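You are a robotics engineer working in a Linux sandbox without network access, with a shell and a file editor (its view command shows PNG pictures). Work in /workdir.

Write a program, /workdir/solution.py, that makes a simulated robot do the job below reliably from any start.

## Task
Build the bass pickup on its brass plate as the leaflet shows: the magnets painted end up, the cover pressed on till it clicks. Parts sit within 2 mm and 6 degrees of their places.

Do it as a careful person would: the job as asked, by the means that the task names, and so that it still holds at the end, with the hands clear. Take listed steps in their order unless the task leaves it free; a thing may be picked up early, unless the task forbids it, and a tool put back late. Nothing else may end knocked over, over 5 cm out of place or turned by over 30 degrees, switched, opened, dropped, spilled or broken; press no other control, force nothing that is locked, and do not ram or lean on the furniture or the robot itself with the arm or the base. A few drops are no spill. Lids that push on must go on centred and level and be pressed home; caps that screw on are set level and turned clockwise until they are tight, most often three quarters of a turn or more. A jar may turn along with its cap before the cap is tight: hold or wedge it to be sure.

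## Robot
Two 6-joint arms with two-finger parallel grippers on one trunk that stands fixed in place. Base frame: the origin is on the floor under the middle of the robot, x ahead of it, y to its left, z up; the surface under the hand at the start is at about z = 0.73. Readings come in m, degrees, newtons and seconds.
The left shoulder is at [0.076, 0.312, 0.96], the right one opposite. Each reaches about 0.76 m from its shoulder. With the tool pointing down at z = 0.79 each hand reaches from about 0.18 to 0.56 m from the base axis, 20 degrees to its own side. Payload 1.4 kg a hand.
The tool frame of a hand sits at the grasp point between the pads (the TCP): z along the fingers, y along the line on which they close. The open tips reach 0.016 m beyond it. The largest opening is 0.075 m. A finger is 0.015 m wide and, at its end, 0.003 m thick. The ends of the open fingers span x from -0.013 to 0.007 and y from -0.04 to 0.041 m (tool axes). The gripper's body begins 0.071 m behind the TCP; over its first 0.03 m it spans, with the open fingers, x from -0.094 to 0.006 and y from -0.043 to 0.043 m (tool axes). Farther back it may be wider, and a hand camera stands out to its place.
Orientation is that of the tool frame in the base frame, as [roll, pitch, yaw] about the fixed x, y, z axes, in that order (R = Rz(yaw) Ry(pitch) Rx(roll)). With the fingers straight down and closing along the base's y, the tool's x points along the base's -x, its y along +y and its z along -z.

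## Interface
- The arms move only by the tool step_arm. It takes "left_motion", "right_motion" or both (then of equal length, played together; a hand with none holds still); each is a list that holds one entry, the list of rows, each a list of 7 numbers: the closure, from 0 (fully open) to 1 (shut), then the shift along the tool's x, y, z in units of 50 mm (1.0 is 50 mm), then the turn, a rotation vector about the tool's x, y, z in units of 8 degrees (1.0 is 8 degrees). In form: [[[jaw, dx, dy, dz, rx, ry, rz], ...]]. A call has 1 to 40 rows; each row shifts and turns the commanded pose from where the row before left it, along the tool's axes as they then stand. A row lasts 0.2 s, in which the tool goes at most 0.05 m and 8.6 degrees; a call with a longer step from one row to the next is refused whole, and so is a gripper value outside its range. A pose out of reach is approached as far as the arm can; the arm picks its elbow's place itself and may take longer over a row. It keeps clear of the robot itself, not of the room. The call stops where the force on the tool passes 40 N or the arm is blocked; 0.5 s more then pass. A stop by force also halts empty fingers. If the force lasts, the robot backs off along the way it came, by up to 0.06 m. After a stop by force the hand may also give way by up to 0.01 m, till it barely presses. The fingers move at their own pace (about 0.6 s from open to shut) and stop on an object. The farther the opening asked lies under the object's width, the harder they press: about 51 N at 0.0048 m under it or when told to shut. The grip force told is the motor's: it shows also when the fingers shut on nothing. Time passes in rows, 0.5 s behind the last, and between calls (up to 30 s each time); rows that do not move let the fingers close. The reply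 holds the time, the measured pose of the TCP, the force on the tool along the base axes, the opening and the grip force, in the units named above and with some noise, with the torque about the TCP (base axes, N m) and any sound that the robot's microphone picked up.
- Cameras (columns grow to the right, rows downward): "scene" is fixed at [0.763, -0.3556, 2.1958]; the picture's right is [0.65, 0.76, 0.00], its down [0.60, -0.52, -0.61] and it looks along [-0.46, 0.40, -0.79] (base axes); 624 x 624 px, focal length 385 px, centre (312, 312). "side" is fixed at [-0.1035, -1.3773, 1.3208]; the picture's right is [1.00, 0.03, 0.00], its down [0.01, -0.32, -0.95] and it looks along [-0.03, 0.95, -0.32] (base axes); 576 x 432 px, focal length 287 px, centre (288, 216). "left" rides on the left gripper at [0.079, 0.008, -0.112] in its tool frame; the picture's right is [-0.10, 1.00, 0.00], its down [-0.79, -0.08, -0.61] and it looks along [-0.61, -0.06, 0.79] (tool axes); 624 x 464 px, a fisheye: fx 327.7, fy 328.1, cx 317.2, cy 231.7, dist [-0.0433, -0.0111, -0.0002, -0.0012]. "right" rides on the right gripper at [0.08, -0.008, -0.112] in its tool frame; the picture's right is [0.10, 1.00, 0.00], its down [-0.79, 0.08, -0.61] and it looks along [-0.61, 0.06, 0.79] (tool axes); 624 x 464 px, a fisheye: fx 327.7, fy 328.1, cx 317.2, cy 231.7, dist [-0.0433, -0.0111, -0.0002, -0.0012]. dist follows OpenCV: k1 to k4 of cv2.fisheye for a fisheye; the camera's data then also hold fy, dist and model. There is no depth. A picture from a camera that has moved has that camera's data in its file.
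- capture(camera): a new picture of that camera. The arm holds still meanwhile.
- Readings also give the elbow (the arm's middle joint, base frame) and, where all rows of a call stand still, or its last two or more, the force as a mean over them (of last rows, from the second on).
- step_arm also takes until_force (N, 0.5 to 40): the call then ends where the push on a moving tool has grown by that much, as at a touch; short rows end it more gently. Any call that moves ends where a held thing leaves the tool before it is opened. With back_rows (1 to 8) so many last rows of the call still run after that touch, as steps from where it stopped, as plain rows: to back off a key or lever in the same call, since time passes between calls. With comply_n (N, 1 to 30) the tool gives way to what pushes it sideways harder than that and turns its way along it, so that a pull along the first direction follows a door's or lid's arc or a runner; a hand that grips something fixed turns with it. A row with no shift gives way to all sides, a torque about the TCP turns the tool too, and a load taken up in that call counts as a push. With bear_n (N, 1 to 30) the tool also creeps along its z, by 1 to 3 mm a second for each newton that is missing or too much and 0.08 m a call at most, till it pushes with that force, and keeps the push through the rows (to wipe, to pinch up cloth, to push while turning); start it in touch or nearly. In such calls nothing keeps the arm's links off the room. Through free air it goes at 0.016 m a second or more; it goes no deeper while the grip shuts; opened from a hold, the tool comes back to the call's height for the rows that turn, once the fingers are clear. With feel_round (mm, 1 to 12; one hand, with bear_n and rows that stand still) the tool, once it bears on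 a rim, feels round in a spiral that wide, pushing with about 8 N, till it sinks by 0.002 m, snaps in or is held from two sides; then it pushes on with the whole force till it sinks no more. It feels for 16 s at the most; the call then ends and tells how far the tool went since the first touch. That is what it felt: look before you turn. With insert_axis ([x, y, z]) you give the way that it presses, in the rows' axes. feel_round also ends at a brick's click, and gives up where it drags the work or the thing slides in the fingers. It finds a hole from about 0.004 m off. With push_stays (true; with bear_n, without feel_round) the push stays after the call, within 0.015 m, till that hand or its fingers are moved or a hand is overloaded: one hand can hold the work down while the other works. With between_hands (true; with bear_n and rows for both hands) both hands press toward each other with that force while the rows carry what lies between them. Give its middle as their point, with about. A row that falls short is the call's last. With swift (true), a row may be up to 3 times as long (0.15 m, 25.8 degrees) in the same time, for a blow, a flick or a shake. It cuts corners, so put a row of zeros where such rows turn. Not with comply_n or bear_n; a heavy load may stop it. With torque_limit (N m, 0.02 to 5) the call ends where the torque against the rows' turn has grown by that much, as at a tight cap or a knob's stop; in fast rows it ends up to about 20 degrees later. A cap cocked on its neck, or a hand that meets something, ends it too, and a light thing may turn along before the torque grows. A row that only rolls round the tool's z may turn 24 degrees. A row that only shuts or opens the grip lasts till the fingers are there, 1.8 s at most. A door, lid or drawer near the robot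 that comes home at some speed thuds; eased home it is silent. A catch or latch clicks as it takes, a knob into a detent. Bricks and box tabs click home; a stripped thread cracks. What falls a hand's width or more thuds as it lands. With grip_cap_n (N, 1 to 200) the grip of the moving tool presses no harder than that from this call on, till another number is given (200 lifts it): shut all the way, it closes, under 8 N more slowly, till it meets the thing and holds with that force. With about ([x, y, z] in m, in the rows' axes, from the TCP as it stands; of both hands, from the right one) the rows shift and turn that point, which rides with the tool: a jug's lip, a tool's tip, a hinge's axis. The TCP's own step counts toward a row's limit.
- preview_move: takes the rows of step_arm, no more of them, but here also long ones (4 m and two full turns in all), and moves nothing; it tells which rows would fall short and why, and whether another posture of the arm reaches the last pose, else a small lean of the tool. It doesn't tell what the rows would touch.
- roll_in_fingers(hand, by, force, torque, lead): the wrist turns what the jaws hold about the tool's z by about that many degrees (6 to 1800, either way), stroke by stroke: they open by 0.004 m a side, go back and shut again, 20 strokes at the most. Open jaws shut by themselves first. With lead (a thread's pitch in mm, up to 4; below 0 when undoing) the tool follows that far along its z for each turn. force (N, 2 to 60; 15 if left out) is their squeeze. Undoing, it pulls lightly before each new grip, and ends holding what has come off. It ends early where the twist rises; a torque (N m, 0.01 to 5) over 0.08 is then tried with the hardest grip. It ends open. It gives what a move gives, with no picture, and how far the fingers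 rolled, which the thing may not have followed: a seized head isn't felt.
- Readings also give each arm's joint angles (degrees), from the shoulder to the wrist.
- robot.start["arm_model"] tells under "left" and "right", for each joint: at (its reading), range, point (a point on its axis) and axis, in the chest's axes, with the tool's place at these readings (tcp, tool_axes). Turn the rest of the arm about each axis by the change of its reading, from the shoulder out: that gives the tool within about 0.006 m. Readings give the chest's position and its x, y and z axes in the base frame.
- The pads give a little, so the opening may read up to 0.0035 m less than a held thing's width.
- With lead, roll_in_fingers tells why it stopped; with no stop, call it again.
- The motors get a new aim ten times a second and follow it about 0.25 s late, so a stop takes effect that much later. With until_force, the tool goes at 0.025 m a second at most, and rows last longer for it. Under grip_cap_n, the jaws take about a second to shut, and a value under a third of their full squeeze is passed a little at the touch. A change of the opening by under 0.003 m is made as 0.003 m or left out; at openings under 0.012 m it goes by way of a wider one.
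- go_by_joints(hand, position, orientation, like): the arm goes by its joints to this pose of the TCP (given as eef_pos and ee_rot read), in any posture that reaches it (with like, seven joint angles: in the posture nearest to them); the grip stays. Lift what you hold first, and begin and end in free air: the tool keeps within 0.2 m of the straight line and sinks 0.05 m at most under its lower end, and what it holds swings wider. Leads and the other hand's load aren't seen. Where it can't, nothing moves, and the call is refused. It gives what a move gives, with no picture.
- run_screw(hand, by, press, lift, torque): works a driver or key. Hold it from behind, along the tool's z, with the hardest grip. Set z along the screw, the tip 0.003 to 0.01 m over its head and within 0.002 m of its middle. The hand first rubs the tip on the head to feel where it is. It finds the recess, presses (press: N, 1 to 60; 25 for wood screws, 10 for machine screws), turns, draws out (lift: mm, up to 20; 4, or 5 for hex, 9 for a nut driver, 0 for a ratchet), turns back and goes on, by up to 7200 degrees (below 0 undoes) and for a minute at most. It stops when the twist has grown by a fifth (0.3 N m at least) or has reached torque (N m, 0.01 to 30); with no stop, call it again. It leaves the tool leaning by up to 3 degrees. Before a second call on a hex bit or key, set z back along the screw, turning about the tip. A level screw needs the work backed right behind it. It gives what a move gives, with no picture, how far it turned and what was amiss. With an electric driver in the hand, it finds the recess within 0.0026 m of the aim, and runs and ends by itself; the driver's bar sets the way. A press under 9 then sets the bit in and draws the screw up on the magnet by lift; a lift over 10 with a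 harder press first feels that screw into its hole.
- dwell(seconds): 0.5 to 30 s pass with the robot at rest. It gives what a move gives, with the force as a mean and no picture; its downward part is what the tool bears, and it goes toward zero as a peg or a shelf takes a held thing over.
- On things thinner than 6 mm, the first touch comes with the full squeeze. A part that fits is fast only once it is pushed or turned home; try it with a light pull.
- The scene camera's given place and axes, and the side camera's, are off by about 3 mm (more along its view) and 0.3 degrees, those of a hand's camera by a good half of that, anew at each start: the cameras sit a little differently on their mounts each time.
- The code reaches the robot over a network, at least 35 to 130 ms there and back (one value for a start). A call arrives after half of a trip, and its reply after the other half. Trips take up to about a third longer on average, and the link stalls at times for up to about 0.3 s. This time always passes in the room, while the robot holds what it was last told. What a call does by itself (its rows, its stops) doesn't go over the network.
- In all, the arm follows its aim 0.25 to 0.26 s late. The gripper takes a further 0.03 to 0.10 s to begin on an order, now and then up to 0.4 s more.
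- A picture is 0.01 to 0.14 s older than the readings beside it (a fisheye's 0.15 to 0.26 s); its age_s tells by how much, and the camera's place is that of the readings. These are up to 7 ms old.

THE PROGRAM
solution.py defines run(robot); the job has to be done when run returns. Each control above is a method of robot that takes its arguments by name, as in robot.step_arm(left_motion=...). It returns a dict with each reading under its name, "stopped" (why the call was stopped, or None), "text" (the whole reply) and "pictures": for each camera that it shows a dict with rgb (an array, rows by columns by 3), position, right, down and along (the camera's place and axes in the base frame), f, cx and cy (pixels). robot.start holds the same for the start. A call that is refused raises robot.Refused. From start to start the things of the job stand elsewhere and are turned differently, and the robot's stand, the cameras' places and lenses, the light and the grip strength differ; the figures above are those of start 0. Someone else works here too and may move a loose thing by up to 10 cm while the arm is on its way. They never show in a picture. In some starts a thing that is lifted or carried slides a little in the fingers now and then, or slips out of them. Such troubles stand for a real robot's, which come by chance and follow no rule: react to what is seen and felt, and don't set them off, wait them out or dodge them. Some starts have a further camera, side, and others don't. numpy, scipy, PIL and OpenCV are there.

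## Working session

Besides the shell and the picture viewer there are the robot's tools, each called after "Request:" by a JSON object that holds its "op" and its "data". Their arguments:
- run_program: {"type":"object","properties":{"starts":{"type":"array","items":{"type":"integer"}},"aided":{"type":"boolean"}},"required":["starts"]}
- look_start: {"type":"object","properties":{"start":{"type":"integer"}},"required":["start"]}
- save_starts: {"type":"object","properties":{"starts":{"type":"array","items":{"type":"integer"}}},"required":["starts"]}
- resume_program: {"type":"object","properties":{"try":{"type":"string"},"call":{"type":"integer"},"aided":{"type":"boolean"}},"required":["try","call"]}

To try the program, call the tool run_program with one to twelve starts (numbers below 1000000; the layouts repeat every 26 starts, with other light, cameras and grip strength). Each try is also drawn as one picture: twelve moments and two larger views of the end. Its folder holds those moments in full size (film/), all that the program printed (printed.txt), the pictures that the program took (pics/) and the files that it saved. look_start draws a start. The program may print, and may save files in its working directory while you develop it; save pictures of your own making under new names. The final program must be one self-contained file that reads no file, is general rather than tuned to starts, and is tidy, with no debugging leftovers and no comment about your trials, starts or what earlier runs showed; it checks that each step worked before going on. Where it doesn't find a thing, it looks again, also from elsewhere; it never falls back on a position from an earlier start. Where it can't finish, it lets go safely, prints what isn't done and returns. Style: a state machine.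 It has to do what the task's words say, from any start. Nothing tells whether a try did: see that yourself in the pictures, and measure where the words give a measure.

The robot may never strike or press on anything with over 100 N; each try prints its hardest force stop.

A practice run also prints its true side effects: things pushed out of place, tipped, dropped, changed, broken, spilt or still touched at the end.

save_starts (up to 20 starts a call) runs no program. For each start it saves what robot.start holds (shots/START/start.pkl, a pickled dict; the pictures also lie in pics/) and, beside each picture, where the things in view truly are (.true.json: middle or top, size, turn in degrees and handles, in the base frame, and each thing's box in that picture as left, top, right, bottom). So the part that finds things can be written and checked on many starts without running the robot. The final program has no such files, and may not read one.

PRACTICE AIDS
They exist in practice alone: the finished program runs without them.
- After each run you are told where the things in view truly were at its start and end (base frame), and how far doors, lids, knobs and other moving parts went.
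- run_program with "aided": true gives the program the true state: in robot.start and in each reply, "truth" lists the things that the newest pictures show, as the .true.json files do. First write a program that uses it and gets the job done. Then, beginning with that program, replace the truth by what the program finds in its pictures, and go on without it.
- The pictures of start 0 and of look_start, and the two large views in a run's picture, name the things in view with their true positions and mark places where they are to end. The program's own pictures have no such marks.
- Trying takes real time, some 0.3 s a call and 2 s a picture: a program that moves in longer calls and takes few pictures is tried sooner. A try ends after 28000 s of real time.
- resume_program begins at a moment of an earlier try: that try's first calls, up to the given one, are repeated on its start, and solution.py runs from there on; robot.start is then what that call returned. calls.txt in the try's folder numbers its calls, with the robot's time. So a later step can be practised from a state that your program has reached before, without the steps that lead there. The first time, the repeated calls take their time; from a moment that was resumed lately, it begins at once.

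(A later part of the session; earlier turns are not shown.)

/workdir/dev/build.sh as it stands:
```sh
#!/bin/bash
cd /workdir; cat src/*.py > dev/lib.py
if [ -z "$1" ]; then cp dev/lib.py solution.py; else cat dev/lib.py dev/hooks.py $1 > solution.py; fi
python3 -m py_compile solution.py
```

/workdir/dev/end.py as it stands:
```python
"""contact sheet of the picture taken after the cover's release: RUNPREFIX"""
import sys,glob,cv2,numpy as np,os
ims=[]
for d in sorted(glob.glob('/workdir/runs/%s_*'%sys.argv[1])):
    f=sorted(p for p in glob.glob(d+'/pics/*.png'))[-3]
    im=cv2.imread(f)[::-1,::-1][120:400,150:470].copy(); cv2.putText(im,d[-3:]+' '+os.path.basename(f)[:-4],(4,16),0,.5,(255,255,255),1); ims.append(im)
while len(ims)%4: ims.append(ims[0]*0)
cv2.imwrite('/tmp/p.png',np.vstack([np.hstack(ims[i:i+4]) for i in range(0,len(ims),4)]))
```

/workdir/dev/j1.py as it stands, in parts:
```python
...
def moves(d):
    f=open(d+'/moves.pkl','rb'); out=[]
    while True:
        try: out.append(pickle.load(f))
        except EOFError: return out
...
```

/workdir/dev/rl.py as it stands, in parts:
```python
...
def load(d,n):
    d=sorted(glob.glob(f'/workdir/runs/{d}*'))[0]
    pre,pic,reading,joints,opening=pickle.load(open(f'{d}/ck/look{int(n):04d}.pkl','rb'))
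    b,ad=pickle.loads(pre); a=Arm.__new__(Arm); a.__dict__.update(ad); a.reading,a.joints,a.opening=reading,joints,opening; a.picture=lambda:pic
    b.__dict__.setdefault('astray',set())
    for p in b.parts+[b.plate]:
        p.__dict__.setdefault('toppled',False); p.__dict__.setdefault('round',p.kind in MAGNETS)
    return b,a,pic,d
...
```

```bash
cd /workdir; cat > /tmp/mv.py <<'E'
import sys,glob,pickle
sys.path.insert(0,'/workdir/dev')
import lib; from lib import *
np.set_printoptions(precision=1,suppress=True,linewidth=200)
d,a,b=sys.argv[1],int(sys.argv[2]),int(sys.argv[3])
f=open('/workdir/runs/'+d+'/moves.pkl','rb')
while True:
    try: m=pickle.load(f)
    except EOFError: break
    if m[0]=='move' and a<=m[2]<=b: print(m[2],m[1],'t%.1f'%m[3],'q',m[6],'read',m[5][:3,3],'aim-before',m[4][:3,3],'F',m[7])
E
python3 /tmp/mv.py 044_start149 13 34; grep -n "plan_for\|def plan_move\|def plan_placing" src/f_plan.py; sed -n 150,256p src/f_plan.py
```

```text
14 left t26.5 q [ -7.6  12.3 114.9  62.7  91.4  -7.4] read [280.1 338.8 888.2] aim-before [430. 110. 940.] F [-2.6 -1.3  0.1]
15 right t30.8 q [  22.7   68.9   41.8   64.2  102.2 -109.2] read [ 597.8 -157.3  798.3] aim-before [ 280. -340.  890.] F [-4.4 -2.7  0.7]
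16 right t32.0 q [  22.6   69.    41.9   64.2  102.2 -109.2] read [ 597.7 -158.   798. ] aim-before [ 597.6 -158.4  796.6] F [ 0.1 -0.9  0.2]
17 right t33.0 q [  22.6   69.    41.9   64.2  102.2 -109.2] read [ 597.7 -158.   798. ] aim-before [ 597.6 -158.4  796.6] F [-0.2  0.  -0.4]
19 right t36.3 q [  23.5   79.4   27.6   68.7  102.6 -109. ] read [ 606.5 -146.7  769. ] aim-before [ 597.6 -158.4  796.6] F [1.5 1.2 0.1]
20 right t37.3 q [  23.5   79.4   27.6   68.7  102.6 -109. ] read [ 606.5 -146.8  769.1] aim-before [ 605.5 -148.5  766.6] F [ 1.   0.2 -0.7]
22 right t39.5 q [  23.7   84.8   16.2   76.8  102.6 -108.8] read [ 601.6 -146.5  769.2] aim-before [ 605.5 -148.5  766.6] F [-0.6 -0.8  0.4]
23 right t40.5 q [  23.6   81.7   19.3   76.8  102.6 -108.7] read [ 600.3 -147.7  783.5] aim-before [ 601.6 -146.5  769.2] F [ 2.4  1.  -1. ]
24 right t48.7 q [  22.7   62.9   48.8   53.1  100.4 -108.3] read [ 620.9 -142.5  826.7] aim-before [ 599.9 -147.2  785.8] F [-5.7 -2.5  0.1]
25 right t55.9 q [  22.7   69.5   42.8   60.1  100.6 -108.4] read [ 605.5 -150.   789.5] aim-before [ 620.9 -142.5  826.7] F [-1.5 -1.3 -0.3]
26 right t56.7 q [  22.7   69.2   43.7   59.3  100.6 -108.5] read [ 605.  -149.9  787.5] aim-before [ 608.4 -148.3  799.2] F [-0.8 -0.1 -0.2]
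27 right t57.8 q [  22.7   69.2   43.7   59.3  100.6 -108.5] read [ 605.  -149.9  787.5] aim-before [ 608.4 -148.3  799.2] F [0.5 0.3 0.4]
29 right t60.5 q [  22.5   66.8   53.2   50.6  100.3 -108.4] read [ 600.9 -152.2  769. ] aim-before [ 608.4 -148.3  799.2] F [-0.1  0.1  0.4]
30 right t61.5 q [  22.5   66.7   53.2   50.6  100.3 -108.4] read [ 600.9 -152.2  769.1] aim-before [ 605.5 -150.5  778.4] F [-1.1 -0.1  0.8]
32 right t65.5 q [  22.5   68.7   53.3   48.2  100.1 -108.1] read [ 602.6 -151.6  752.5] aim-before [ 605.5 -150.5  778.4] F [-1.6  0.3  0. ]
33 right t66.5 q [  22.5   68.8   53.3   48.1  100.1 -108.1] read [ 602.6 -151.6  751.3] aim-before [ 608.5 -149.   761.9] F [-1.3 -0.6 -0.4]
165:    def plan_placing(self, move):
243:    def plan_for(self, seat):

    def plan_entry(self, move, tool):
        """The cost, lean and way of the best entry for a part that is home when the tool is at this pose."""
        if move.part.kind == "coil" or not move.to_seat:
            return 0.0, None, None
        if move.part.round:
            entries = [(sign * MAGNET_LEAN * tool[:3, 1], sign * np.cross(tool[:3, 1], Z)) for sign in (-1, 1)]
        else:
            entries = [(np.array([y, -x, 0]) * COVER_LEAN, np.array([x, y, 0]) / 2) for x in (1, -1) for y in (1, -1)]
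        foot, options = self.bench.pose_of(move.goal)[:3, 3] - move.part.size[2] * Z, []
        for rank, (lean, way) in enumerate(entries):
            entering = raised(turned_about(tool, foot, from_rotvec(lean)), SIZES["coil"][2])
            options.append(((self.strain(move.arm, entering, (0, 25)) + rank) / 2, lean, way))
        return min(options, key=lambda option: option[0])

    def plan_placing(self, move):
        """Chooses how the held part is brought to its goal, and gives the cost."""
        arm, part, pose, least = move.arm, move.part, self.bench.pose_of(move.goal), np.inf
        drop, clearance = self.drop(move, move.hold), 1.3 * self.beside_a_coil(part, move.goal)
        spins = range(-180, 180, 20) if part.round or move.stands_up else (0,) if part.toppled else (-180, 0)
        for spin in spins:
            tool = part.spun(pose, spin) @ move.hold
            cost = self.strain(arm, raised(tool, drop)) + abs(spin) / 60 * part.round
            if cost < least:
                strain, lean, way = self.plan_entry(move, tool)
                release, crowding = self.room(raised(tool, drop + clearance), part, part.width_for(move.hold),
                                              (6, 4) if move.to_seat else (14, 9, 6))
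                if cost + strain + crowding < least:
                    least = cost + strain + crowding
                    move.spin, move.lean, move.way, move.release = spin, lean, way, release
        return least

    def grips(self, part, goal):
        """The grips that suit a move."""
        usual = [pitch for pitch in PITCHES if pitch <= 42]
        if part.toppled and tilt_of(goal) > 45:
            return grip_family(TOPPLED_GRIP, (-41, -37), (2.5,), [(90,)])
        if part.toppled:
            return grip_family(TOPPLED_GRIP, usual, (0,), [(90,), (-90,), (0,), (180,)])
        if part.round:
            return grip_family(DEEP_GRIP, usual, (0,), [range(-100, 260, 20)])
        shallow = grip_family(SHALLOW_GRIP, (0, -24, -16, -8, 10, 20, 28), (0, -8, 8), awkwardness=40)
        if self.beside_a_coil(part, goal):
            return shallow
        if isinstance(goal, Seat):
            return grip_family(DEEP_GRIP, usual, (0, -8, 8, -16, 16)) + shallow
        return grip_family(DEEP_GRIP, PITCHES, (0, -10, 10, -20, 20, -30, 30)) + shallow

    def plan(self, part, goal):
        """The cost of the best move of a part to its goal, and that move or None."""
        grips = [(awkwardness + self.dislike(arm, pitch), arm, depth, pitch, offset, yaws)
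                 for arm in self.arms for awkwardness, depth, pitch, offset, yaws in self.grips(part, goal)]
        least, best = np.inf, None
        for awkwardness, arm, depth, pitch, offset, yaws in sorted(grips, key=lambda grip: grip[0]):
            if awkwardness + 20 > least:
                break
            move = Move(arm, part, goal, pitch, grip_at(yaws[0], pitch, depth, offset))
            if move.stands_up or awkwardness + self.plan_placing(move) + 6 < least:
                cost = awkwardness + self.plan_pick(move, offset, yaws)
                cost += self.plan_placing(move) if cost < least else 0
                if cost < least:
                    least, best = cost, move
        return least, best

    def free_spots(self, part):
        """Poses on the board where a part has room to be put down as it is."""
        yaws = (0,) if part.round else range(-180, 180, 45) if part.toppled else (0, 45, -45, 90)
        for (x, y), yaw in itertools.product(FREE_SPOTS, yaws):
            pose = flat(x, y, part.size[2], yaw)
            ground = box_corners(*[np.linspace(-half, half, 12) for half in part.size[:2] / 2], [7 - part.size[2]])
            points = place(pose, ground)
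            if (np.abs(points[:, :2]) < BOARD_HALF).all() and self.bench.gap_to(points, but=part) > 6.9:
                yield pose

    def plan_onward(self, part, seat):
        """Plans the move of a part to its seat or, if it has toppled, to a spot where it stands up."""
        if not part.toppled:
            return self.plan(part, seat)
        spots = [spot @ inv(part.painted_end) @ part.pose for spot in self.free_spots(Part(part.kind, part.pose))]
        plans = (self.plan(part, spot) for spot in sorted(spots, key=lambda spot: spot[0, 3])[:3])
        return next((plan for plan in plans if plan[1]), (np.inf, None))

    def plan_detour(self, part, seat):
        """The move of a part to a spot from which it can be taken onward, or None."""
        detours = []
        for spot in self.free_spots(part):
            onward = self.plan_onward(Part(part.kind, spot, toppled=part.toppled), seat)[0]
            cost, move = self.plan(part, spot) if onward < np.inf else (np.inf, None)
            detours += [(cost + onward, len(detours), move)] if move else []
            if len(detours) == 5:
                break
        return min(detours)[2] if detours else None

    def plan_for(self, seat):
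        """A move that fills a seat, or one that brings a part nearer to that, or None.

        Only the first coil can be gripped deep, so that should be the one that is harder to reach.
        """
        parts, self.picks = [part for part in self.bench.parts if part.kind == seat.kind and not part.seat], {}
        if seat.kind == "coil":
            if any(part.toppled for part in parts):
                return self.plan_drag(next(part for part in parts if part.toppled))
            plans = [plan for plan in (self.plan_onward(part, seat) for part in parts) if plan[1]]
            if plans:
                return max(plans, key=lambda plan: plan[0])[1]
        moves = (self.plan_onward(part, seat)[1] or self.plan_detour(part, seat) for part in parts)
        return next(filter(None, moves), None) or (None if seat.kind in MAGNETS else self.plan_drag(parts[0]))
```

```bash
cd /workdir; dev/build.sh; awk 'length>120' solution.py | wc -l; diff dev/final_v2.py solution.py; cp solution.py dev/final_v3.py
```

```text
0
1395c1395
< PRESS_FORCES = {"coil": (7,), "cover": (12, 20, 28, 36), "red": (3,), "blue": (3,)}
---
> PRESS_FORCES = {"coil": (7,), "cover": (12, 18, 24, 29, 34), "red": (3,), "blue": (3,)}
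1799c1799,1800
<         A cover that doesn't click may lie askew, so it is taken off and put on anew.
---
>         The push leans a little along the fingers, which spares the wrist. A cover that doesn't
>         click may lie askew, so it is taken off and put on anew.
1806c1807
<         resting, arm.heard_click = arm.aim, False
---
>         stroke, push, arm.heard_click = [arm.aim], 0.2 * tool[:3, 2] - 0.8 * Z, False
1808c1809,1810
<             for aim in [arm.aim_for(tool, -force * Z) for force in PRESS_FORCES[part.kind]]:
---
>             for aim in [arm.aim_for(tool, force * push) for force in PRESS_FORCES[part.kind]]:
>                 stroke.append(aim)
1810c1812
<                     arm.aim_at(aim, aim, aim, pace=8)
---
>                     arm.aim_at(*stroke, aim, *stroke[::-1], pace=14)
1815c1817
<         arm.aim_at(resting, raised(resting, 34), pace=8)
---
>         arm.aim_at(raised(arm.aim, 34), pace=8)
```

Request:
{"op": "run_program", "data": {"starts": [198,200,201,202,203,204,205,206,207,208,209,210]}}

```text
start 198: the program ran to its end; ended at 738 s after 436 calls; force stops 0; side effects: none; picture: runs/045_start198/film.png
truly, at the start (base frame, m): wound coil middle [0.642, 0.195, 0.746], turned 88.0 degrees; wound coil middle [0.597, -0.221, 0.743], turned 17.0 degrees; red pole magnet middle [0.574, 0.179, 0.749], turned -90.0 degrees; blue pole magnet middle [0.526, 0.179, 0.748], turned -90.0 degrees; red pole magnet middle [0.574, 0.083, 0.749], turned -90.0 degrees; blue pole magnet middle [0.526, 0.083, 0.748], turned -90.0 degrees; black pickup cover middle [0.468, -0.15, 0.747], turned 96.0 degrees; brass pickup plate middle [0.55, 0.0, 0.743], turned -90.0 degrees; pickup kit board middle [0.55,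 0.0, 0.738], turned -90.0 degrees; yellow band t-shirt middle [0.655, 0.464, 0.765], its own corners (two of the hem, then the upper outer ends) [[0.65, 0.383, 0.732], [0.632, 0.459, 0.731], [0.753, 0.48, 0.731], [0.582, 0.403, 0.733]], the middle of its top edge [0.708, 0.556, 0.732], 17% lying open
truly, at the end (base frame, m): wound coil middle [0.532, 0.006, 0.749], turned -89.0 degrees; wound coil middle [0.554, 0.006, 0.749], turned 91.0 degrees; blue pole magnet middle [0.532, 0.034, 0.751], turned -108.0 degrees; red pole magnet middle [0.532, 0.015, 0.752], turned -112.0 degrees; red pole magnet middle [0.555, -0.004, 0.752], turned -94.0 degrees; blue pole magnet middle [0.554, 0.034, 0.751], turned -109.0 degrees; blue pole magnet middle [0.532, -0.023, 0.751], turned -97.0 degrees; red pole magnet middle [0.532, -0.004, 0.752], turned -100.0 degrees; red pole magnet middle [0.554, 0.015, 0.752], turned -91.0 degrees; blue pole magnet middle [0.555, -0.023, 0.751], turned -91.0 degrees; black pickup cover middle [0.543, 0.005, 0.75], turned 91.0 degrees; yellow band t-shirt middle [0.655, 0.464, 0.765], its own corners (two of the hem, then the upper outer ends) [[0.65, 0.383, 0.732], [0.632, 0.459, 0.731], [0.753, 0.48, 0.731], [0.582, 0.403, 0.733]], the middle of its top edge [0.708, 0.556, 0.732], 17% lying open; orange pick tin middle [0.5, -0.46, 0.552], turned -95.0 degrees; pickup kit board middle [0.543, 0.005, 0.738], turned -90.0 degrees; brass pickup plate middle [0.543, 0.005, 0.743], turned -89.0 degrees
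The pickup is built, and its cover has clicked.

start 200: the program ran to its end; ended at 617 s after 419 calls; force stops 0; side effects: none; picture: runs/045_start200/film.png
truly, at the start (base frame, m): wound coil middle [0.602, -0.045, 0.744], turned -114.0 degrees; wound coil middle [0.542, -0.193, 0.746], turned -75.0 degrees; blue pole magnet middle [0.524, 0.147, 0.748], turned -90.0 degrees; red pole magnet middle [0.524, 0.179, 0.749], turned -90.0 degrees; red pole magnet middle [0.476, 0.115, 0.749], turned -90.0 degrees; blue pole magnet middle [0.476, 0.179, 0.748], turned -90.0 degrees; blue pole magnet middle [0.524, 0.115, 0.748], turned -90.0 degrees; red pole magnet middle [0.524, 0.083, 0.749], turned -90.0 degrees; red pole magnet middle [0.476, 0.147, 0.749], turned -90.0 degrees; blue pole magnet middle [0.476, 0.083, 0.748], turned -90.0 degrees; black pickup cover middle [0.442, -0.227, 0.745], turned -90.0 degrees; yellow band t-shirt middle [0.605, 0.464, 0.765], its own corners (two of the hem, then the upper outer ends) [[0.6, 0.383, 0.732], [0.582, 0.459, 0.731], [0.703, 0.48, 0.731], [0.532, 0.403, 0.733]], the middle of its top edge [0.658, 0.556, 0.732], 17% lying open; brass pickup plate middle [0.5, 0.0, 0.743], turned -90.0 degrees; pickup kit board middle [0.5, 0.0, 0.738], turned -90.0 degrees
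truly, at the end (base frame, m): wound coil middle [0.511, 0.004, 0.749], turned -90.0 degrees; wound coil middle [0.489, 0.004, 0.749], turned 90.0 degrees; blue pole magnet middle [0.489, 0.033, 0.751], turned 114.0 degrees; red pole magnet middle [0.489, 0.014, 0.752], turned -88.0 degrees; red pole magnet middle [0.511, -0.006, 0.752], turned -86.0 degrees; blue pole magnet middle [0.511, 0.033, 0.751], turned 115.0 degrees; blue pole magnet middle [0.489, -0.024, 0.751], turned -87.0 degrees; red pole magnet middle [0.489, -0.005, 0.752], turned -88.0 degrees; red pole magnet middle [0.511, 0.014, 0.752], turned -87.0 degrees; blue pole magnet middle [0.511, -0.024, 0.751], turned -86.0 degrees; black pickup cover middle [0.5, 0.004, 0.75], turned -90.0 degrees; yellow band t-shirt middle [0.605, 0.464, 0.765], its own corners (two of the hem, then the upper outer ends) [[0.6, 0.383, 0.732], [0.582, 0.459, 0.731], [0.703, 0.48, 0.731], [0.532, 0.403, 0.733]], the middle of its top edge [0.658, 0.556, 0.732], 17% lying open; orange pick tin middle [0.45, -0.46, 0.552], turned -95.0 degrees; pickup kit board middle [0.5, 0.003, 0.738], turned -90.0 degrees; orange cloth middle [0.669, -0.414, 0.749], its own corners [[0.575, -0.448, 0.731], [0.646, -0.493, 0.731], [0.696, -0.379, 0.753], [0.62, -0.387, 0.731]], 22% lying open; brass pickup plate middle [0.5, 0.004, 0.743], turned -90.0 degrees
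Setback: the grip on the coil part is amiss.
Setback: the grip on the coil part is amiss.
The pickup is built, and its cover has clicked.

start 201: the program ran to its end; ended at 652 s after 415 calls; force stops 0; side effects: none; picture: runs/045_start201/film.png
truly, at the start (base frame, m): wound coil middle [0.604, -0.138, 0.744], turned 136.0 degrees; wound coil middle [0.501, -0.211, 0.746], turned -44.0 degrees; blue pole magnet middle [0.524, 0.097, 0.748], turned -90.0 degrees; red pole magnet middle [0.524, 0.129, 0.749], turned -90.0 degrees; red pole magnet middle [0.476, 0.065, 0.749], turned -90.0 degrees; blue pole magnet middle [0.476, 0.129, 0.748], turned -90.0 degrees; blue pole magnet middle [0.524, 0.065, 0.748], turned -90.0 degrees; red pole magnet middle [0.524, 0.033, 0.749], turned -90.0 degrees; red pole magnet middle [0.476, 0.097, 0.749], turned -90.0 degrees; blue pole magnet middle [0.476, 0.033, 0.748], turned -90.0 degrees; black pickup cover middle [0.407, -0.271, 0.744], turned -95.0 degrees; orange cloth middle [0.669, -0.464, 0.749], its own corners [[0.575, -0.498, 0.731], [0.646, -0.543, 0.731], [0.696, -0.429, 0.753], [0.62, -0.437, 0.731]], 22% lying open; yellow band t-shirt middle [0.605, 0.414, 0.765], its own corners (two of the hem, then the upper outer ends) [[0.6, 0.333, 0.732], [0.582, 0.409, 0.731], [0.703, 0.43, 0.731], [0.532, 0.353, 0.733]], the middle of its top edge [0.658, 0.506, 0.732], 17% lying open
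truly, at the end (base frame, m): wound coil middle [0.51, -0.048, 0.749], turned -90.0 degrees; wound coil middle [0.488, -0.048, 0.749], turned 90.0 degrees; blue pole magnet middle [0.489, -0.019, 0.751], turned 141.0 degrees; red pole magnet middle [0.488, -0.039, 0.752], turned -86.0 degrees; red pole magnet middle [0.51, -0.058, 0.752], turned -108.0 degrees; blue pole magnet middle [0.511, -0.02, 0.751], turned -92.0 degrees; blue pole magnet middle [0.488, -0.077, 0.751], turned -111.0 degrees; red pole magnet middle [0.488, -0.058, 0.752], turned -90.0 degrees; red pole magnet middle [0.51, -0.039, 0.752], turned -91.0 degrees; blue pole magnet middle [0.51, -0.077, 0.751], turned -84.0 degrees; black pickup cover middle [0.499, -0.048, 0.75], turned -90.0 degrees; yellow band t-shirt middle [0.605, 0.414, 0.765], its own corners (two of the hem, then the upper outer ends) [[0.6, 0.333, 0.732], [0.582, 0.409, 0.731], [0.703, 0.43, 0.731], [0.532, 0.353, 0.733]], the middle of its top edge [0.658, 0.506, 0.732], 17% lying open; brass pickup plate middle [0.499, -0.048, 0.743], turned -90.0 degrees; pickup kit board middle [0.499, -0.049, 0.738], turned -90.0 degrees; orange cloth middle [0.669, -0.464, 0.749], its own corners [[0.575, -0.498, 0.731], [0.646, -0.543, 0.731], [0.696, -0.429, 0.753], [0.62, -0.437, 0.731]], 22% lying open; order board middle [0.495, -0.51, 0.539], turned -90.0 degrees
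The pickup is built, and its cover has clicked.

start 202: the program ran to its end; ended at 650 s after 423 calls; force stops 0; side effects: none; picture: runs/045_start202/film.png
truly, at the start (base frame, m): wound coil middle [0.456, 0.086, 0.746], turned 53.0 degrees; wound coil middle [0.536, -0.272, 0.742], turned -4.0 degrees; red pole magnet middle [0.574, 0.129, 0.749], turned -90.0 degrees; red pole magnet middle [0.526, 0.065, 0.749], turned -90.0 degrees; red pole magnet middle [0.574, 0.033, 0.749], turned -90.0 degrees; red pole magnet middle [0.526, 0.097, 0.749], turned -90.0 degrees; blue pole magnet middle [0.526, 0.033, 0.748], turned -90.0 degrees; black pickup cover middle [0.498, -0.185, 0.747], turned -87.0 degrees; brass pickup plate middle [0.55, -0.05, 0.743], turned -90.0 degrees; pickup kit board middle [0.55, -0.05, 0.738], turned -90.0 degrees
truly, at the end (base frame, m): wound coil middle [0.53, -0.055, 0.749], turned 89.0 degrees; wound coil middle [0.552, -0.056, 0.749], turned 89.0 degrees; blue pole magnet middle [0.531, -0.027, 0.751], turned -93.0 degrees; red pole magnet middle [0.53, -0.046, 0.752], turned -89.0 degrees; red pole magnet middle [0.552, -0.065, 0.752], turned -88.0 degrees; blue pole magnet middle [0.553, -0.027, 0.751], turned -92.0 degrees; blue pole magnet middle [0.529, -0.084, 0.751], turned -89.0 degrees; red pole magnet middle [0.53, -0.065, 0.752], turned -87.0 degrees; red pole magnet middle [0.552, -0.046, 0.752], turned -88.0 degrees; blue pole magnet middle [0.552, -0.084, 0.751], turned -87.0 degrees; black pickup cover middle [0.541, -0.056, 0.75], turned -92.0 degrees; yellow band t-shirt middle [0.655, 0.414, 0.765], its own corners (two of the hem, then the upper outer ends) [[0.65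, 0.333, 0.732], [0.632, 0.409, 0.731], [0.753, 0.43, 0.731], [0.582, 0.353, 0.733]], the middle of its top edge [0.708, 0.506, 0.732], 17% lying open; brass pickup plate middle [0.541, -0.056, 0.743], turned -91.0 degrees; pickup kit board middle [0.541, -0.056, 0.738], turned -92.0 degrees
The pickup is built, and its cover has clicked.

start 203: the program ran to its end; ended at 574 s after 383 calls; force stops 0; side effects: none; picture: runs/045_start203/film.png
truly, at the start (base frame, m): wound coil middle [0.578, -0.104, 0.746], turned 87.0 degrees; wound coil middle [0.51, -0.235, 0.746], turned -95.0 degrees; blue pole magnet middle [0.524, 0.047, 0.748], turned -90.0 degrees; red pole magnet middle [0.524, 0.079, 0.749], turned -90.0 degrees; red pole magnet middle [0.476, 0.015, 0.749], turned -90.0 degrees; blue pole magnet middle [0.476, 0.079, 0.748], turned -90.0 degrees; blue pole magnet middle [0.524, 0.015, 0.748], turned -90.0 degrees; red pole magnet middle [0.476, 0.047, 0.749], turned -90.0 degrees; black pickup cover middle [0.419, -0.303, 0.746], turned 68.0 degrees; brass pickup plate middle [0.5, -0.1, 0.743], turned -90.0 degrees; pickup kit board middle [0.5, -0.1, 0.738], turned -90.0 degrees; yellow band t-shirt middle [0.605, 0.364, 0.765], its own corners (two of the hem, then the upper outer ends) [[0.6, 0.283, 0.732], [0.582, 0.359, 0.731], [0.703, 0.38, 0.731], [0.532, 0.303, 0.733]], the middle of its top edge [0.658, 0.456, 0.732], 17% lying open
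truly, at the end (base frame, m): wound coil middle [0.51, -0.101, 0.749], turned 90.0 degrees; wound coil middle [0.488, -0.102, 0.749], turned 90.0 degrees; blue pole magnet middle [0.488, -0.073, 0.751], turned -88.0 degrees; red pole magnet middle [0.488, -0.092, 0.752], turned -89.0 degrees; red pole magnet middle [0.51, -0.111, 0.752], turned -90.0 degrees; blue pole magnet middle [0.51, -0.073, 0.751], turned -107.0 degrees; blue pole magnet middle [0.488, -0.13, 0.751], turned -92.0 degrees; red pole magnet middle [0.488, -0.111, 0.752], turned -91.0 degrees; red pole magnet middle [0.51, -0.092, 0.752], turned -87.0 degrees; blue pole magnet middle [0.51, -0.13, 0.751], turned 50.0 degrees; black pickup cover middle [0.499, -0.101, 0.75], turned -90.0 degrees; yellow band t-shirt middle [0.605, 0.364, 0.765], its own corners (two of the hem, then the upper outer ends) [[0.6, 0.283, 0.732], [0.582, 0.359, 0.731], [0.703, 0.38, 0.731], [0.532, 0.303, 0.733]], the middle of its top edge [0.658, 0.456, 0.732], 17% lying open; brass pickup plate middle [0.499, -0.101, 0.743], turned -90.0 degrees; pickup kit board middle [0.499, -0.101, 0.738], turned -90.0 degrees; orange cloth middle [0.669, -0.514, 0.749], its own corners [[0.575, -0.548, 0.731], [0.646, -0.593, 0.731], [0.696, -0.479, 0.753], [0.619, -0.487, 0.731]], 22% lying open
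The pickup is built, and its cover has clicked.

start 204: the program ran to its end; ended at 583 s after 385 calls; force stops 0; side effects: none; picture: runs/045_start204/film.png
truly, at the start (base frame, m): wound coil middle [0.638, -0.033, 0.746], turned 45.0 degrees; wound coil middle [0.517, -0.114, 0.746], turned 86.0 degrees; red pole magnet middle [0.526, 0.115, 0.749], turned -90.0 degrees; blue pole magnet middle [0.526, 0.179, 0.748], turned -90.0 degrees; red pole magnet middle [0.526, 0.147, 0.749], turned -90.0 degrees; black pickup cover middle [0.498, -0.223, 0.745], turned -77.0 degrees; brass pickup plate middle [0.55, 0.0, 0.743], turned -90.0 degrees; pickup kit board middle [0.55, 0.0, 0.738], turned -90.0 degrees
truly, at the end (base frame, m): blue pole magnet middle [0.537, 0.031, 0.751], turned -106.0 degrees; red pole magnet middle [0.537, 0.011, 0.752], turned -109.0 degrees; red pole magnet middle [0.56, -0.008, 0.752], turned -87.0 degrees; blue pole magnet middle [0.56, 0.031, 0.751], turned -90.0 degrees; blue pole magnet middle [0.538, -0.027, 0.751], turned -91.0 degrees; red pole magnet middle [0.538, -0.008, 0.752], turned -90.0 degrees; red pole magnet middle [0.559, 0.011, 0.752], turned -88.0 degrees; blue pole magnet middle [0.56, -0.027, 0.751], turned -91.0 degrees; black pickup cover middle [0.548, 0.002, 0.75], turned 90.0 degrees; yellow band t-shirt middle [0.655, 0.464, 0.765], its own corners (two of the hem, then the upper outer ends) [[0.65, 0.383, 0.732], [0.632, 0.459, 0.731], [0.753, 0.48, 0.731], [0.582, 0.403, 0.733]], the middle of its top edge [0.708, 0.556, 0.732], 17% lying open
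The pickup is built, and its cover has clicked.

start 205: the program ran to its end; ended at 604 s after 390 calls; force stops 0; side effects: none; picture: runs/045_start205/film.png
truly, at the start (base frame, m): wound coil middle [0.591, -0.173, 0.741], turned 11.0 degrees; wound coil middle [0.46, -0.174, 0.737], turned 178.0 degrees; blue pole magnet middle [0.524, 0.197, 0.748], turned -90.0 degrees; red pole magnet middle [0.524, 0.229, 0.749], turned -90.0 degrees; red pole magnet middle [0.476, 0.165, 0.749], turned -90.0 degrees; blue pole magnet middle [0.476, 0.229, 0.748], turned -90.0 degrees; blue pole magnet middle [0.524, 0.165, 0.748], turned -90.0 degrees; red pole magnet middle [0.524, 0.133, 0.749], turned -90.0 degrees; red pole magnet middle [0.476, 0.197, 0.749], turned -90.0 degrees; blue pole magnet middle [0.476, 0.133, 0.748], turned -90.0 degrees; black pickup cover middle [0.464, -0.079, 0.747], turned 0.0 degrees; pickup kit board middle [0.5, 0.05, 0.738], turned -90.0 degrees; brass pickup plate middle [0.5, 0.05, 0.743], turned -90.0 degrees; orange cloth middle [0.669, -0.364, 0.749], its own corners [[0.575, -0.398, 0.731], [0.646, -0.443, 0.731], [0.696, -0.329, 0.753], [0.62, -0.337, 0.731]], 22% lying open
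truly, at the end (base frame, m): wound coil middle [0.511, 0.052, 0.749], turned 90.0 degrees; wound coil middle [0.489, 0.052, 0.749], turned -90.0 degrees; blue pole magnet middle [0.489, 0.081, 0.751], turned 109.0 degrees; red pole magnet middle [0.489, 0.061, 0.752], turned -108.0 degrees; red pole magnet middle [0.512, 0.042, 0.752], turned -89.0 degrees; blue pole magnet middle [0.511, 0.08, 0.751], turned 95.0 degrees; blue pole magnet middle [0.489, 0.023, 0.751], turned -109.0 degrees; red pole magnet middle [0.49, 0.042, 0.752], turned -103.0 degrees; red pole magnet middle [0.512, 0.061, 0.752], turned 117.0 degrees; blue pole magnet middle [0.511, 0.023, 0.751], turned -85.0 degrees; black pickup cover middle [0.5, 0.052, 0.75], turned -89.0 degrees; yellow band t-shirt middle [0.605, 0.514, 0.765], its own corners (two of the hem, then the upper outer ends) [[0.6, 0.433, 0.732], [0.582, 0.509, 0.731], [0.703, 0.53, 0.731], [0.532, 0.453, 0.733]], the middle of its top edge [0.658, 0.606, 0.732], 17% lying open; pickup kit board middle [0.5, 0.051, 0.738], turned -90.0 degrees; brass pickup plate middle [0.5, 0.052, 0.743], turned -90.0 degrees; orange cloth middle [0.669, -0.364, 0.749], its own corners [[0.575, -0.398, 0.731], [0.646, -0.443, 0.731], [0.696, -0.329, 0.753], [0.62, -0.337, 0.731]], 22% lying open
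The pickup is built, and its cover has clicked.

start 206: the program ran to its end; ended at 774 s after 500 calls; force stops 0; side effects: none; picture: runs/045_start206/film.png
truly, at the start (base frame, m): wound coil middle [0.588, 0.099, 0.746], turned -156.0 degrees; wound coil middle [0.519, -0.096, 0.746], turned -140.0 degrees; red pole magnet middle [0.476, 0.165, 0.749], turned -90.0 degrees; blue pole magnet middle [0.476, 0.229, 0.748], turned -90.0 degrees; red pole magnet middle [0.476, 0.197, 0.749], turned -90.0 degrees; black pickup cover middle [0.419, -0.114, 0.747], turned 3.0 degrees; brass pickup plate middle [0.5, 0.05, 0.743], turned -90.0 degrees; pickup kit board middle [0.5, 0.05, 0.738], turned -90.0 degrees
truly, at the end (base frame, m): wound coil middle [0.511, 0.051, 0.749], turned 90.0 degrees; wound coil middle [0.489, 0.051, 0.749], turned -90.0 degrees; blue pole magnet middle [0.489, 0.08, 0.751], turned 131.0 degrees; red pole magnet middle [0.489, 0.061, 0.752], turned -109.0 degrees; red pole magnet middle [0.511, 0.042, 0.752], turned 50.0 degrees; blue pole magnet middle [0.511, 0.08, 0.751], turned -110.0 degrees; blue pole magnet middle [0.489, 0.023, 0.751], turned -109.0 degrees; red pole magnet middle [0.488, 0.042, 0.752], turned -111.0 degrees; red pole magnet middle [0.511, 0.061, 0.752], turned 110.0 degrees; blue pole magnet middle [0.511, 0.023, 0.751], turned -89.0 degrees; black pickup cover middle [0.5, 0.051, 0.75], turned 89.0 degrees; pickup kit board middle [0.5, 0.051, 0.738], turned -90.0 degrees; yellow band t-shirt middle [0.605, 0.514, 0.765], its own corners (two of the hem, then the upper outer ends) [[0.601, 0.433, 0.732], [0.582, 0.509, 0.731], [0.703, 0.53, 0.731], [0.532, 0.453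, 0.733]], the middle of its top edge [0.658, 0.606, 0.732], 17% lying open; brass pickup plate middle [0.5, 0.051, 0.743], turned -90.0 degrees; orange cloth middle [0.669, -0.364, 0.749], its own corners [[0.575, -0.398, 0.731], [0.646, -0.443, 0.731], [0.696, -0.329, 0.753], [0.62, -0.337, 0.731]], 22% lying open; order board middle [0.495, -0.41, 0.539], turned -90.0 degrees
Setback: stopped in row 25 (left hand): the held thing left the tool; the commanded pose is now the measured one.
The pickup is built, and its cover has clicked.

start 207: the program ran to its end; ended at 590 s after 410 calls; force stops 0; side effects: none; picture: runs/045_start207/film.png
truly, at the start (base frame, m): wound coil middle [0.594, -0.033, 0.746], turned -52.0 degrees; wound coil middle [0.51, -0.135, 0.746], turned -95.0 degrees; red pole magnet middle [0.524, 0.179, 0.749], turned -90.0 degrees; red pole magnet middle [0.476, 0.115, 0.749], turned -90.0 degrees; blue pole magnet middle [0.476, 0.179, 0.748], turned -90.0 degrees; red pole magnet middle [0.524, 0.083, 0.749], turned -90.0 degrees; red pole magnet middle [0.476, 0.147, 0.749], turned -90.0 degrees; blue pole magnet middle [0.476, 0.083, 0.748], turned -90.0 degrees; black pickup cover middle [0.414, -0.175, 0.747], turned -58.0 degrees; brass pickup plate middle [0.5, 0.0, 0.743], turned -90.0 degrees; pickup kit board middle [0.5, 0.0, 0.738], turned -90.0 degrees; yellow band t-shirt middle [0.605, 0.464, 0.765], its own corners (two of the hem, then the upper outer ends) [[0.6, 0.383, 0.732], [0.582, 0.459, 0.731], [0.703, 0.48, 0.731], [0.532, 0.403, 0.733]], the middle of its top edge [0.658, 0.556, 0.732], 17% lying open
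truly, at the end (base frame, m): wound coil middle [0.511, 0.004, 0.749], turned -90.0 degrees; wound coil middle [0.489, 0.004, 0.749], turned -90.0 degrees; blue pole magnet middle [0.488, 0.032, 0.751], turned 112.0 degrees; red pole magnet middle [0.488, 0.013, 0.752], turned -85.0 degrees; red pole magnet middle [0.511, -0.006, 0.752], turned -86.0 degrees; blue pole magnet middle [0.511, 0.032, 0.751], turned 116.0 degrees; blue pole magnet middle [0.488, -0.025, 0.751], turned -82.0 degrees; red pole magnet middle [0.489, -0.006, 0.752], turned -87.0 degrees; red pole magnet middle [0.511, 0.013, 0.752], turned -90.0 degrees; blue pole magnet middle [0.511, -0.025, 0.751], turned -90.0 degrees; black pickup cover middle [0.499, 0.003, 0.75], turned 90.0 degrees; yellow band t-shirt middle [0.605, 0.464, 0.765], its own corners (two of the hem, then the upper outer ends) [[0.6, 0.383, 0.732], [0.582, 0.459, 0.731], [0.703, 0.48, 0.731], [0.532, 0.403, 0.733]], the middle of its top edge [0.658, 0.556, 0.732], 17% lying open; orange pick tin middle [0.45, -0.46, 0.552], turned -95.0 degrees; orange cloth middle [0.669, -0.414, 0.749], its own corners [[0.575, -0.448, 0.731], [0.646, -0.493, 0.731], [0.696, -0.379, 0.753], [0.62, -0.387, 0.731]], 22% lying open; pickup kit board middle [0.5, 0.003, 0.738], turned -90.0 degrees; order board middle [0.495, -0.46, 0.539], turned -90.0 degrees
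The pickup is built, and its cover has clicked.

start 208: the program ran to its end; ended at 624 s after 408 calls; force stops 0; side effects: none; picture: runs/045_start208/film.png
truly, at the start (base frame, m): wound coil middle [0.458, 0.086, 0.746], turned -101.0 degrees; wound coil middle [0.461, -0.276, 0.744], turned -76.0 degrees; red pole magnet middle [0.574, 0.129, 0.749], turned -90.0 degrees; red pole magnet middle [0.526, 0.065, 0.749], turned -90.0 degrees; blue pole magnet middle [0.526, 0.129, 0.748], turned -90.0 degrees; red pole magnet middle [0.526, 0.097, 0.749], turned -90.0 degrees; black pickup cover middle [0.542, -0.277, 0.744], turned 177.0 degrees; brass pickup plate middle [0.55, -0.05, 0.743], turned -90.0 degrees; pickup kit board middle [0.55, -0.05, 0.738], turned -90.0 degrees
truly, at the end (base frame, m): wound coil middle [0.558, -0.05, 0.749], turned -90.0 degrees; wound coil middle [0.536, -0.05, 0.749], turned 90.0 degrees; blue pole magnet middle [0.537, -0.022, 0.751], turned -90.0 degrees; red pole magnet middle [0.537, -0.041, 0.752], turned -114.0 degrees; red pole magnet middle [0.558, -0.06, 0.752], turned -86.0 degrees; blue pole magnet middle [0.559, -0.022, 0.751], turned -88.0 degrees; blue pole magnet middle [0.536, -0.079, 0.751], turned -89.0 degrees; red pole magnet middle [0.536, -0.06, 0.752], turned -85.0 degrees; red pole magnet middle [0.558, -0.041, 0.752], turned -92.0 degrees; blue pole magnet middle [0.558, -0.079, 0.751], turned -86.0 degrees; black pickup cover middle [0.547, -0.05, 0.75], turned -89.0 degrees; yellow band t-shirt middle [0.655, 0.414, 0.765], its own corners (two of the hem, then the upper outer ends) [[0.65, 0.333, 0.732], [0.632, 0.409, 0.731], [0.753, 0.43, 0.731],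 [0.582, 0.353, 0.733]], the middle of its top edge [0.708, 0.506, 0.732], 17% lying open; brass pickup plate middle [0.547, -0.05, 0.743], turned -90.0 degrees; pickup kit board middle [0.547, -0.051, 0.738], turned -90.0 degrees
The pickup is built, and its cover has clicked.

start 209: the program ran to its end; ended at 609 s after 393 calls; force stops 0; side effects: none; picture: runs/045_start209/film.png
truly, at the start (base frame, m): wound coil middle [0.604, -0.11, 0.744], turned -164.0 degrees; wound coil middle [0.483, -0.239, 0.737], turned 26.0 degrees; red pole magnet middle [0.524, 0.179, 0.749], turned -90.0 degrees; red pole magnet middle [0.476, 0.115, 0.749], turned -90.0 degrees; blue pole magnet middle [0.476, 0.179, 0.748], turned -90.0 degrees; red pole magnet middle [0.524, 0.083, 0.749], turned -90.0 degrees; red pole magnet middle [0.476, 0.147, 0.749], turned -90.0 degrees; blue pole magnet middle [0.476, 0.083, 0.748], turned -90.0 degrees; black pickup cover middle [0.488, -0.121, 0.747], turned -64.0 degrees; brass pickup plate middle [0.5, 0.0, 0.743], turned -90.0 degrees; pickup kit board middle [0.5, 0.0, 0.738], turned -90.0 degrees; yellow band t-shirt middle [0.605, 0.464, 0.765], its own corners (two of the hem, then the upper outer ends) [[0.6, 0.383, 0.732], [0.582, 0.459, 0.731], [0.703, 0.48, 0.731], [0.532, 0.403, 0.733]], the middle of its top edge [0.658, 0.556, 0.732], 17% lying open
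truly, at the end (base frame, m): wound coil middle [0.511, 0.004, 0.749], turned -90.0 degrees; wound coil middle [0.489, 0.004, 0.749], turned 90.0 degrees; blue pole magnet middle [0.489, 0.033, 0.751], turned 114.0 degrees; red pole magnet middle [0.489, 0.013, 0.752], turned -85.0 degrees; red pole magnet middle [0.512, -0.006, 0.752], turned -87.0 degrees; blue pole magnet middle [0.511, 0.033, 0.751], turned 119.0 degrees; blue pole magnet middle [0.489, -0.024, 0.751], turned -84.0 degrees; red pole magnet middle [0.489, -0.006, 0.752], turned -86.0 degrees; red pole magnet middle [0.511, 0.014, 0.752], turned -86.0 degrees; blue pole magnet middle [0.512, -0.024, 0.751], turned -86.0 degrees; black pickup cover middle [0.5, 0.004, 0.75], turned 89.0 degrees; yellow band t-shirt middle [0.605, 0.464, 0.765], its own corners (two of the hem, then the upper outer ends) [[0.6, 0.383, 0.732], [0.582, 0.459, 0.731], [0.703, 0.48, 0.731], [0.532, 0.403, 0.733]], the middle of its top edge [0.658, 0.556, 0.732], 17% lying open; orange pick tin middle [0.45, -0.46, 0.552], turned -95.0 degrees; orange cloth middle [0.669, -0.414, 0.749], its own corners [[0.575, -0.448, 0.731], [0.646, -0.493, 0.731], [0.696, -0.379, 0.753], [0.62, -0.387, 0.731]], 22% lying open; pickup kit board middle [0.5, 0.004, 0.738], turned -90.0 degrees; order board middle [0.495, -0.46, 0.539], turned -90.0 degrees
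The pickup is built, and its cover has clicked.

start 210: the program ran to its end; ended at 612 s after 402 calls; force stops 0; side effects: none; picture: runs/045_start210/film.png
truly, at the start (base frame, m): wound coil middle [0.561, -0.039, 0.746], turned -87.0 degrees; wound coil middle [0.488, -0.227, 0.746], turned 103.0 degrees; red pole magnet middle [0.524, 0.129, 0.749], turned -90.0 degrees; red pole magnet middle [0.476, 0.065, 0.749], turned -90.0 degrees; blue pole magnet middle [0.476, 0.129, 0.748], turned -90.0 degrees; blue pole magnet middle [0.524, 0.065, 0.748], turned -90.0 degrees; red pole magnet middle [0.476, 0.097, 0.749], turned -90.0 degrees; black pickup cover middle [0.415, -0.253, 0.744], turned -79.0 degrees; brass pickup plate middle [0.5, -0.05, 0.743], turned -90.0 degrees; pickup kit board middle [0.5, -0.05, 0.738], turned -90.0 degrees
truly, at the end (base frame, m): wound coil middle [0.507, -0.052, 0.749], turned -90.0 degrees; wound coil middle [0.484, -0.052, 0.749], turned -91.0 degrees; blue pole magnet middle [0.485, -0.024, 0.751], turned -89.0 degrees; red pole magnet middle [0.485, -0.042, 0.752], turned -90.0 degrees; red pole magnet middle [0.507, -0.061, 0.752], turned -93.0 degrees; blue pole magnet middle [0.507, -0.023, 0.751], turned -90.0 degrees; blue pole magnet middle [0.484, -0.08, 0.751], turned -88.0 degrees; red pole magnet middle [0.484, -0.061, 0.752], turned -96.0 degrees; red pole magnet middle [0.507, -0.043, 0.752], turned -83.0 degrees; blue pole magnet middle [0.507, -0.08, 0.751], turned -93.0 degrees; black pickup cover middle [0.496, -0.052, 0.75], turned 89.0 degrees; yellow band t-shirt middle [0.605, 0.414, 0.765], its own corners (two of the hem, then the upper outer ends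) [[0.6, 0.333, 0.732], [0.582, 0.409, 0.731], [0.703, 0.43, 0.731], [0.532, 0.353, 0.733]], the middle of its top edge [0.658, 0.506, 0.732], 17% lying open; brass pickup plate middle [0.496, -0.052, 0.743], turned -90.0 degrees; pickup kit board middle [0.496, -0.053, 0.738], turned -90.0 degrees; orange pick tin middle [0.45, -0.51, 0.552], turned -95.0 degrees; orange cloth middle [0.669, -0.464, 0.749], its own corners [[0.575, -0.498, 0.731], [0.646, -0.543, 0.731], [0.696, -0.429, 0.753], [0.62, -0.437, 0.731]], 22% lying open
The pickup is built, and its cover has clicked.
```

```bash
cd /workdir; python3 dev/end.py 045
```

```text
(no output)
```

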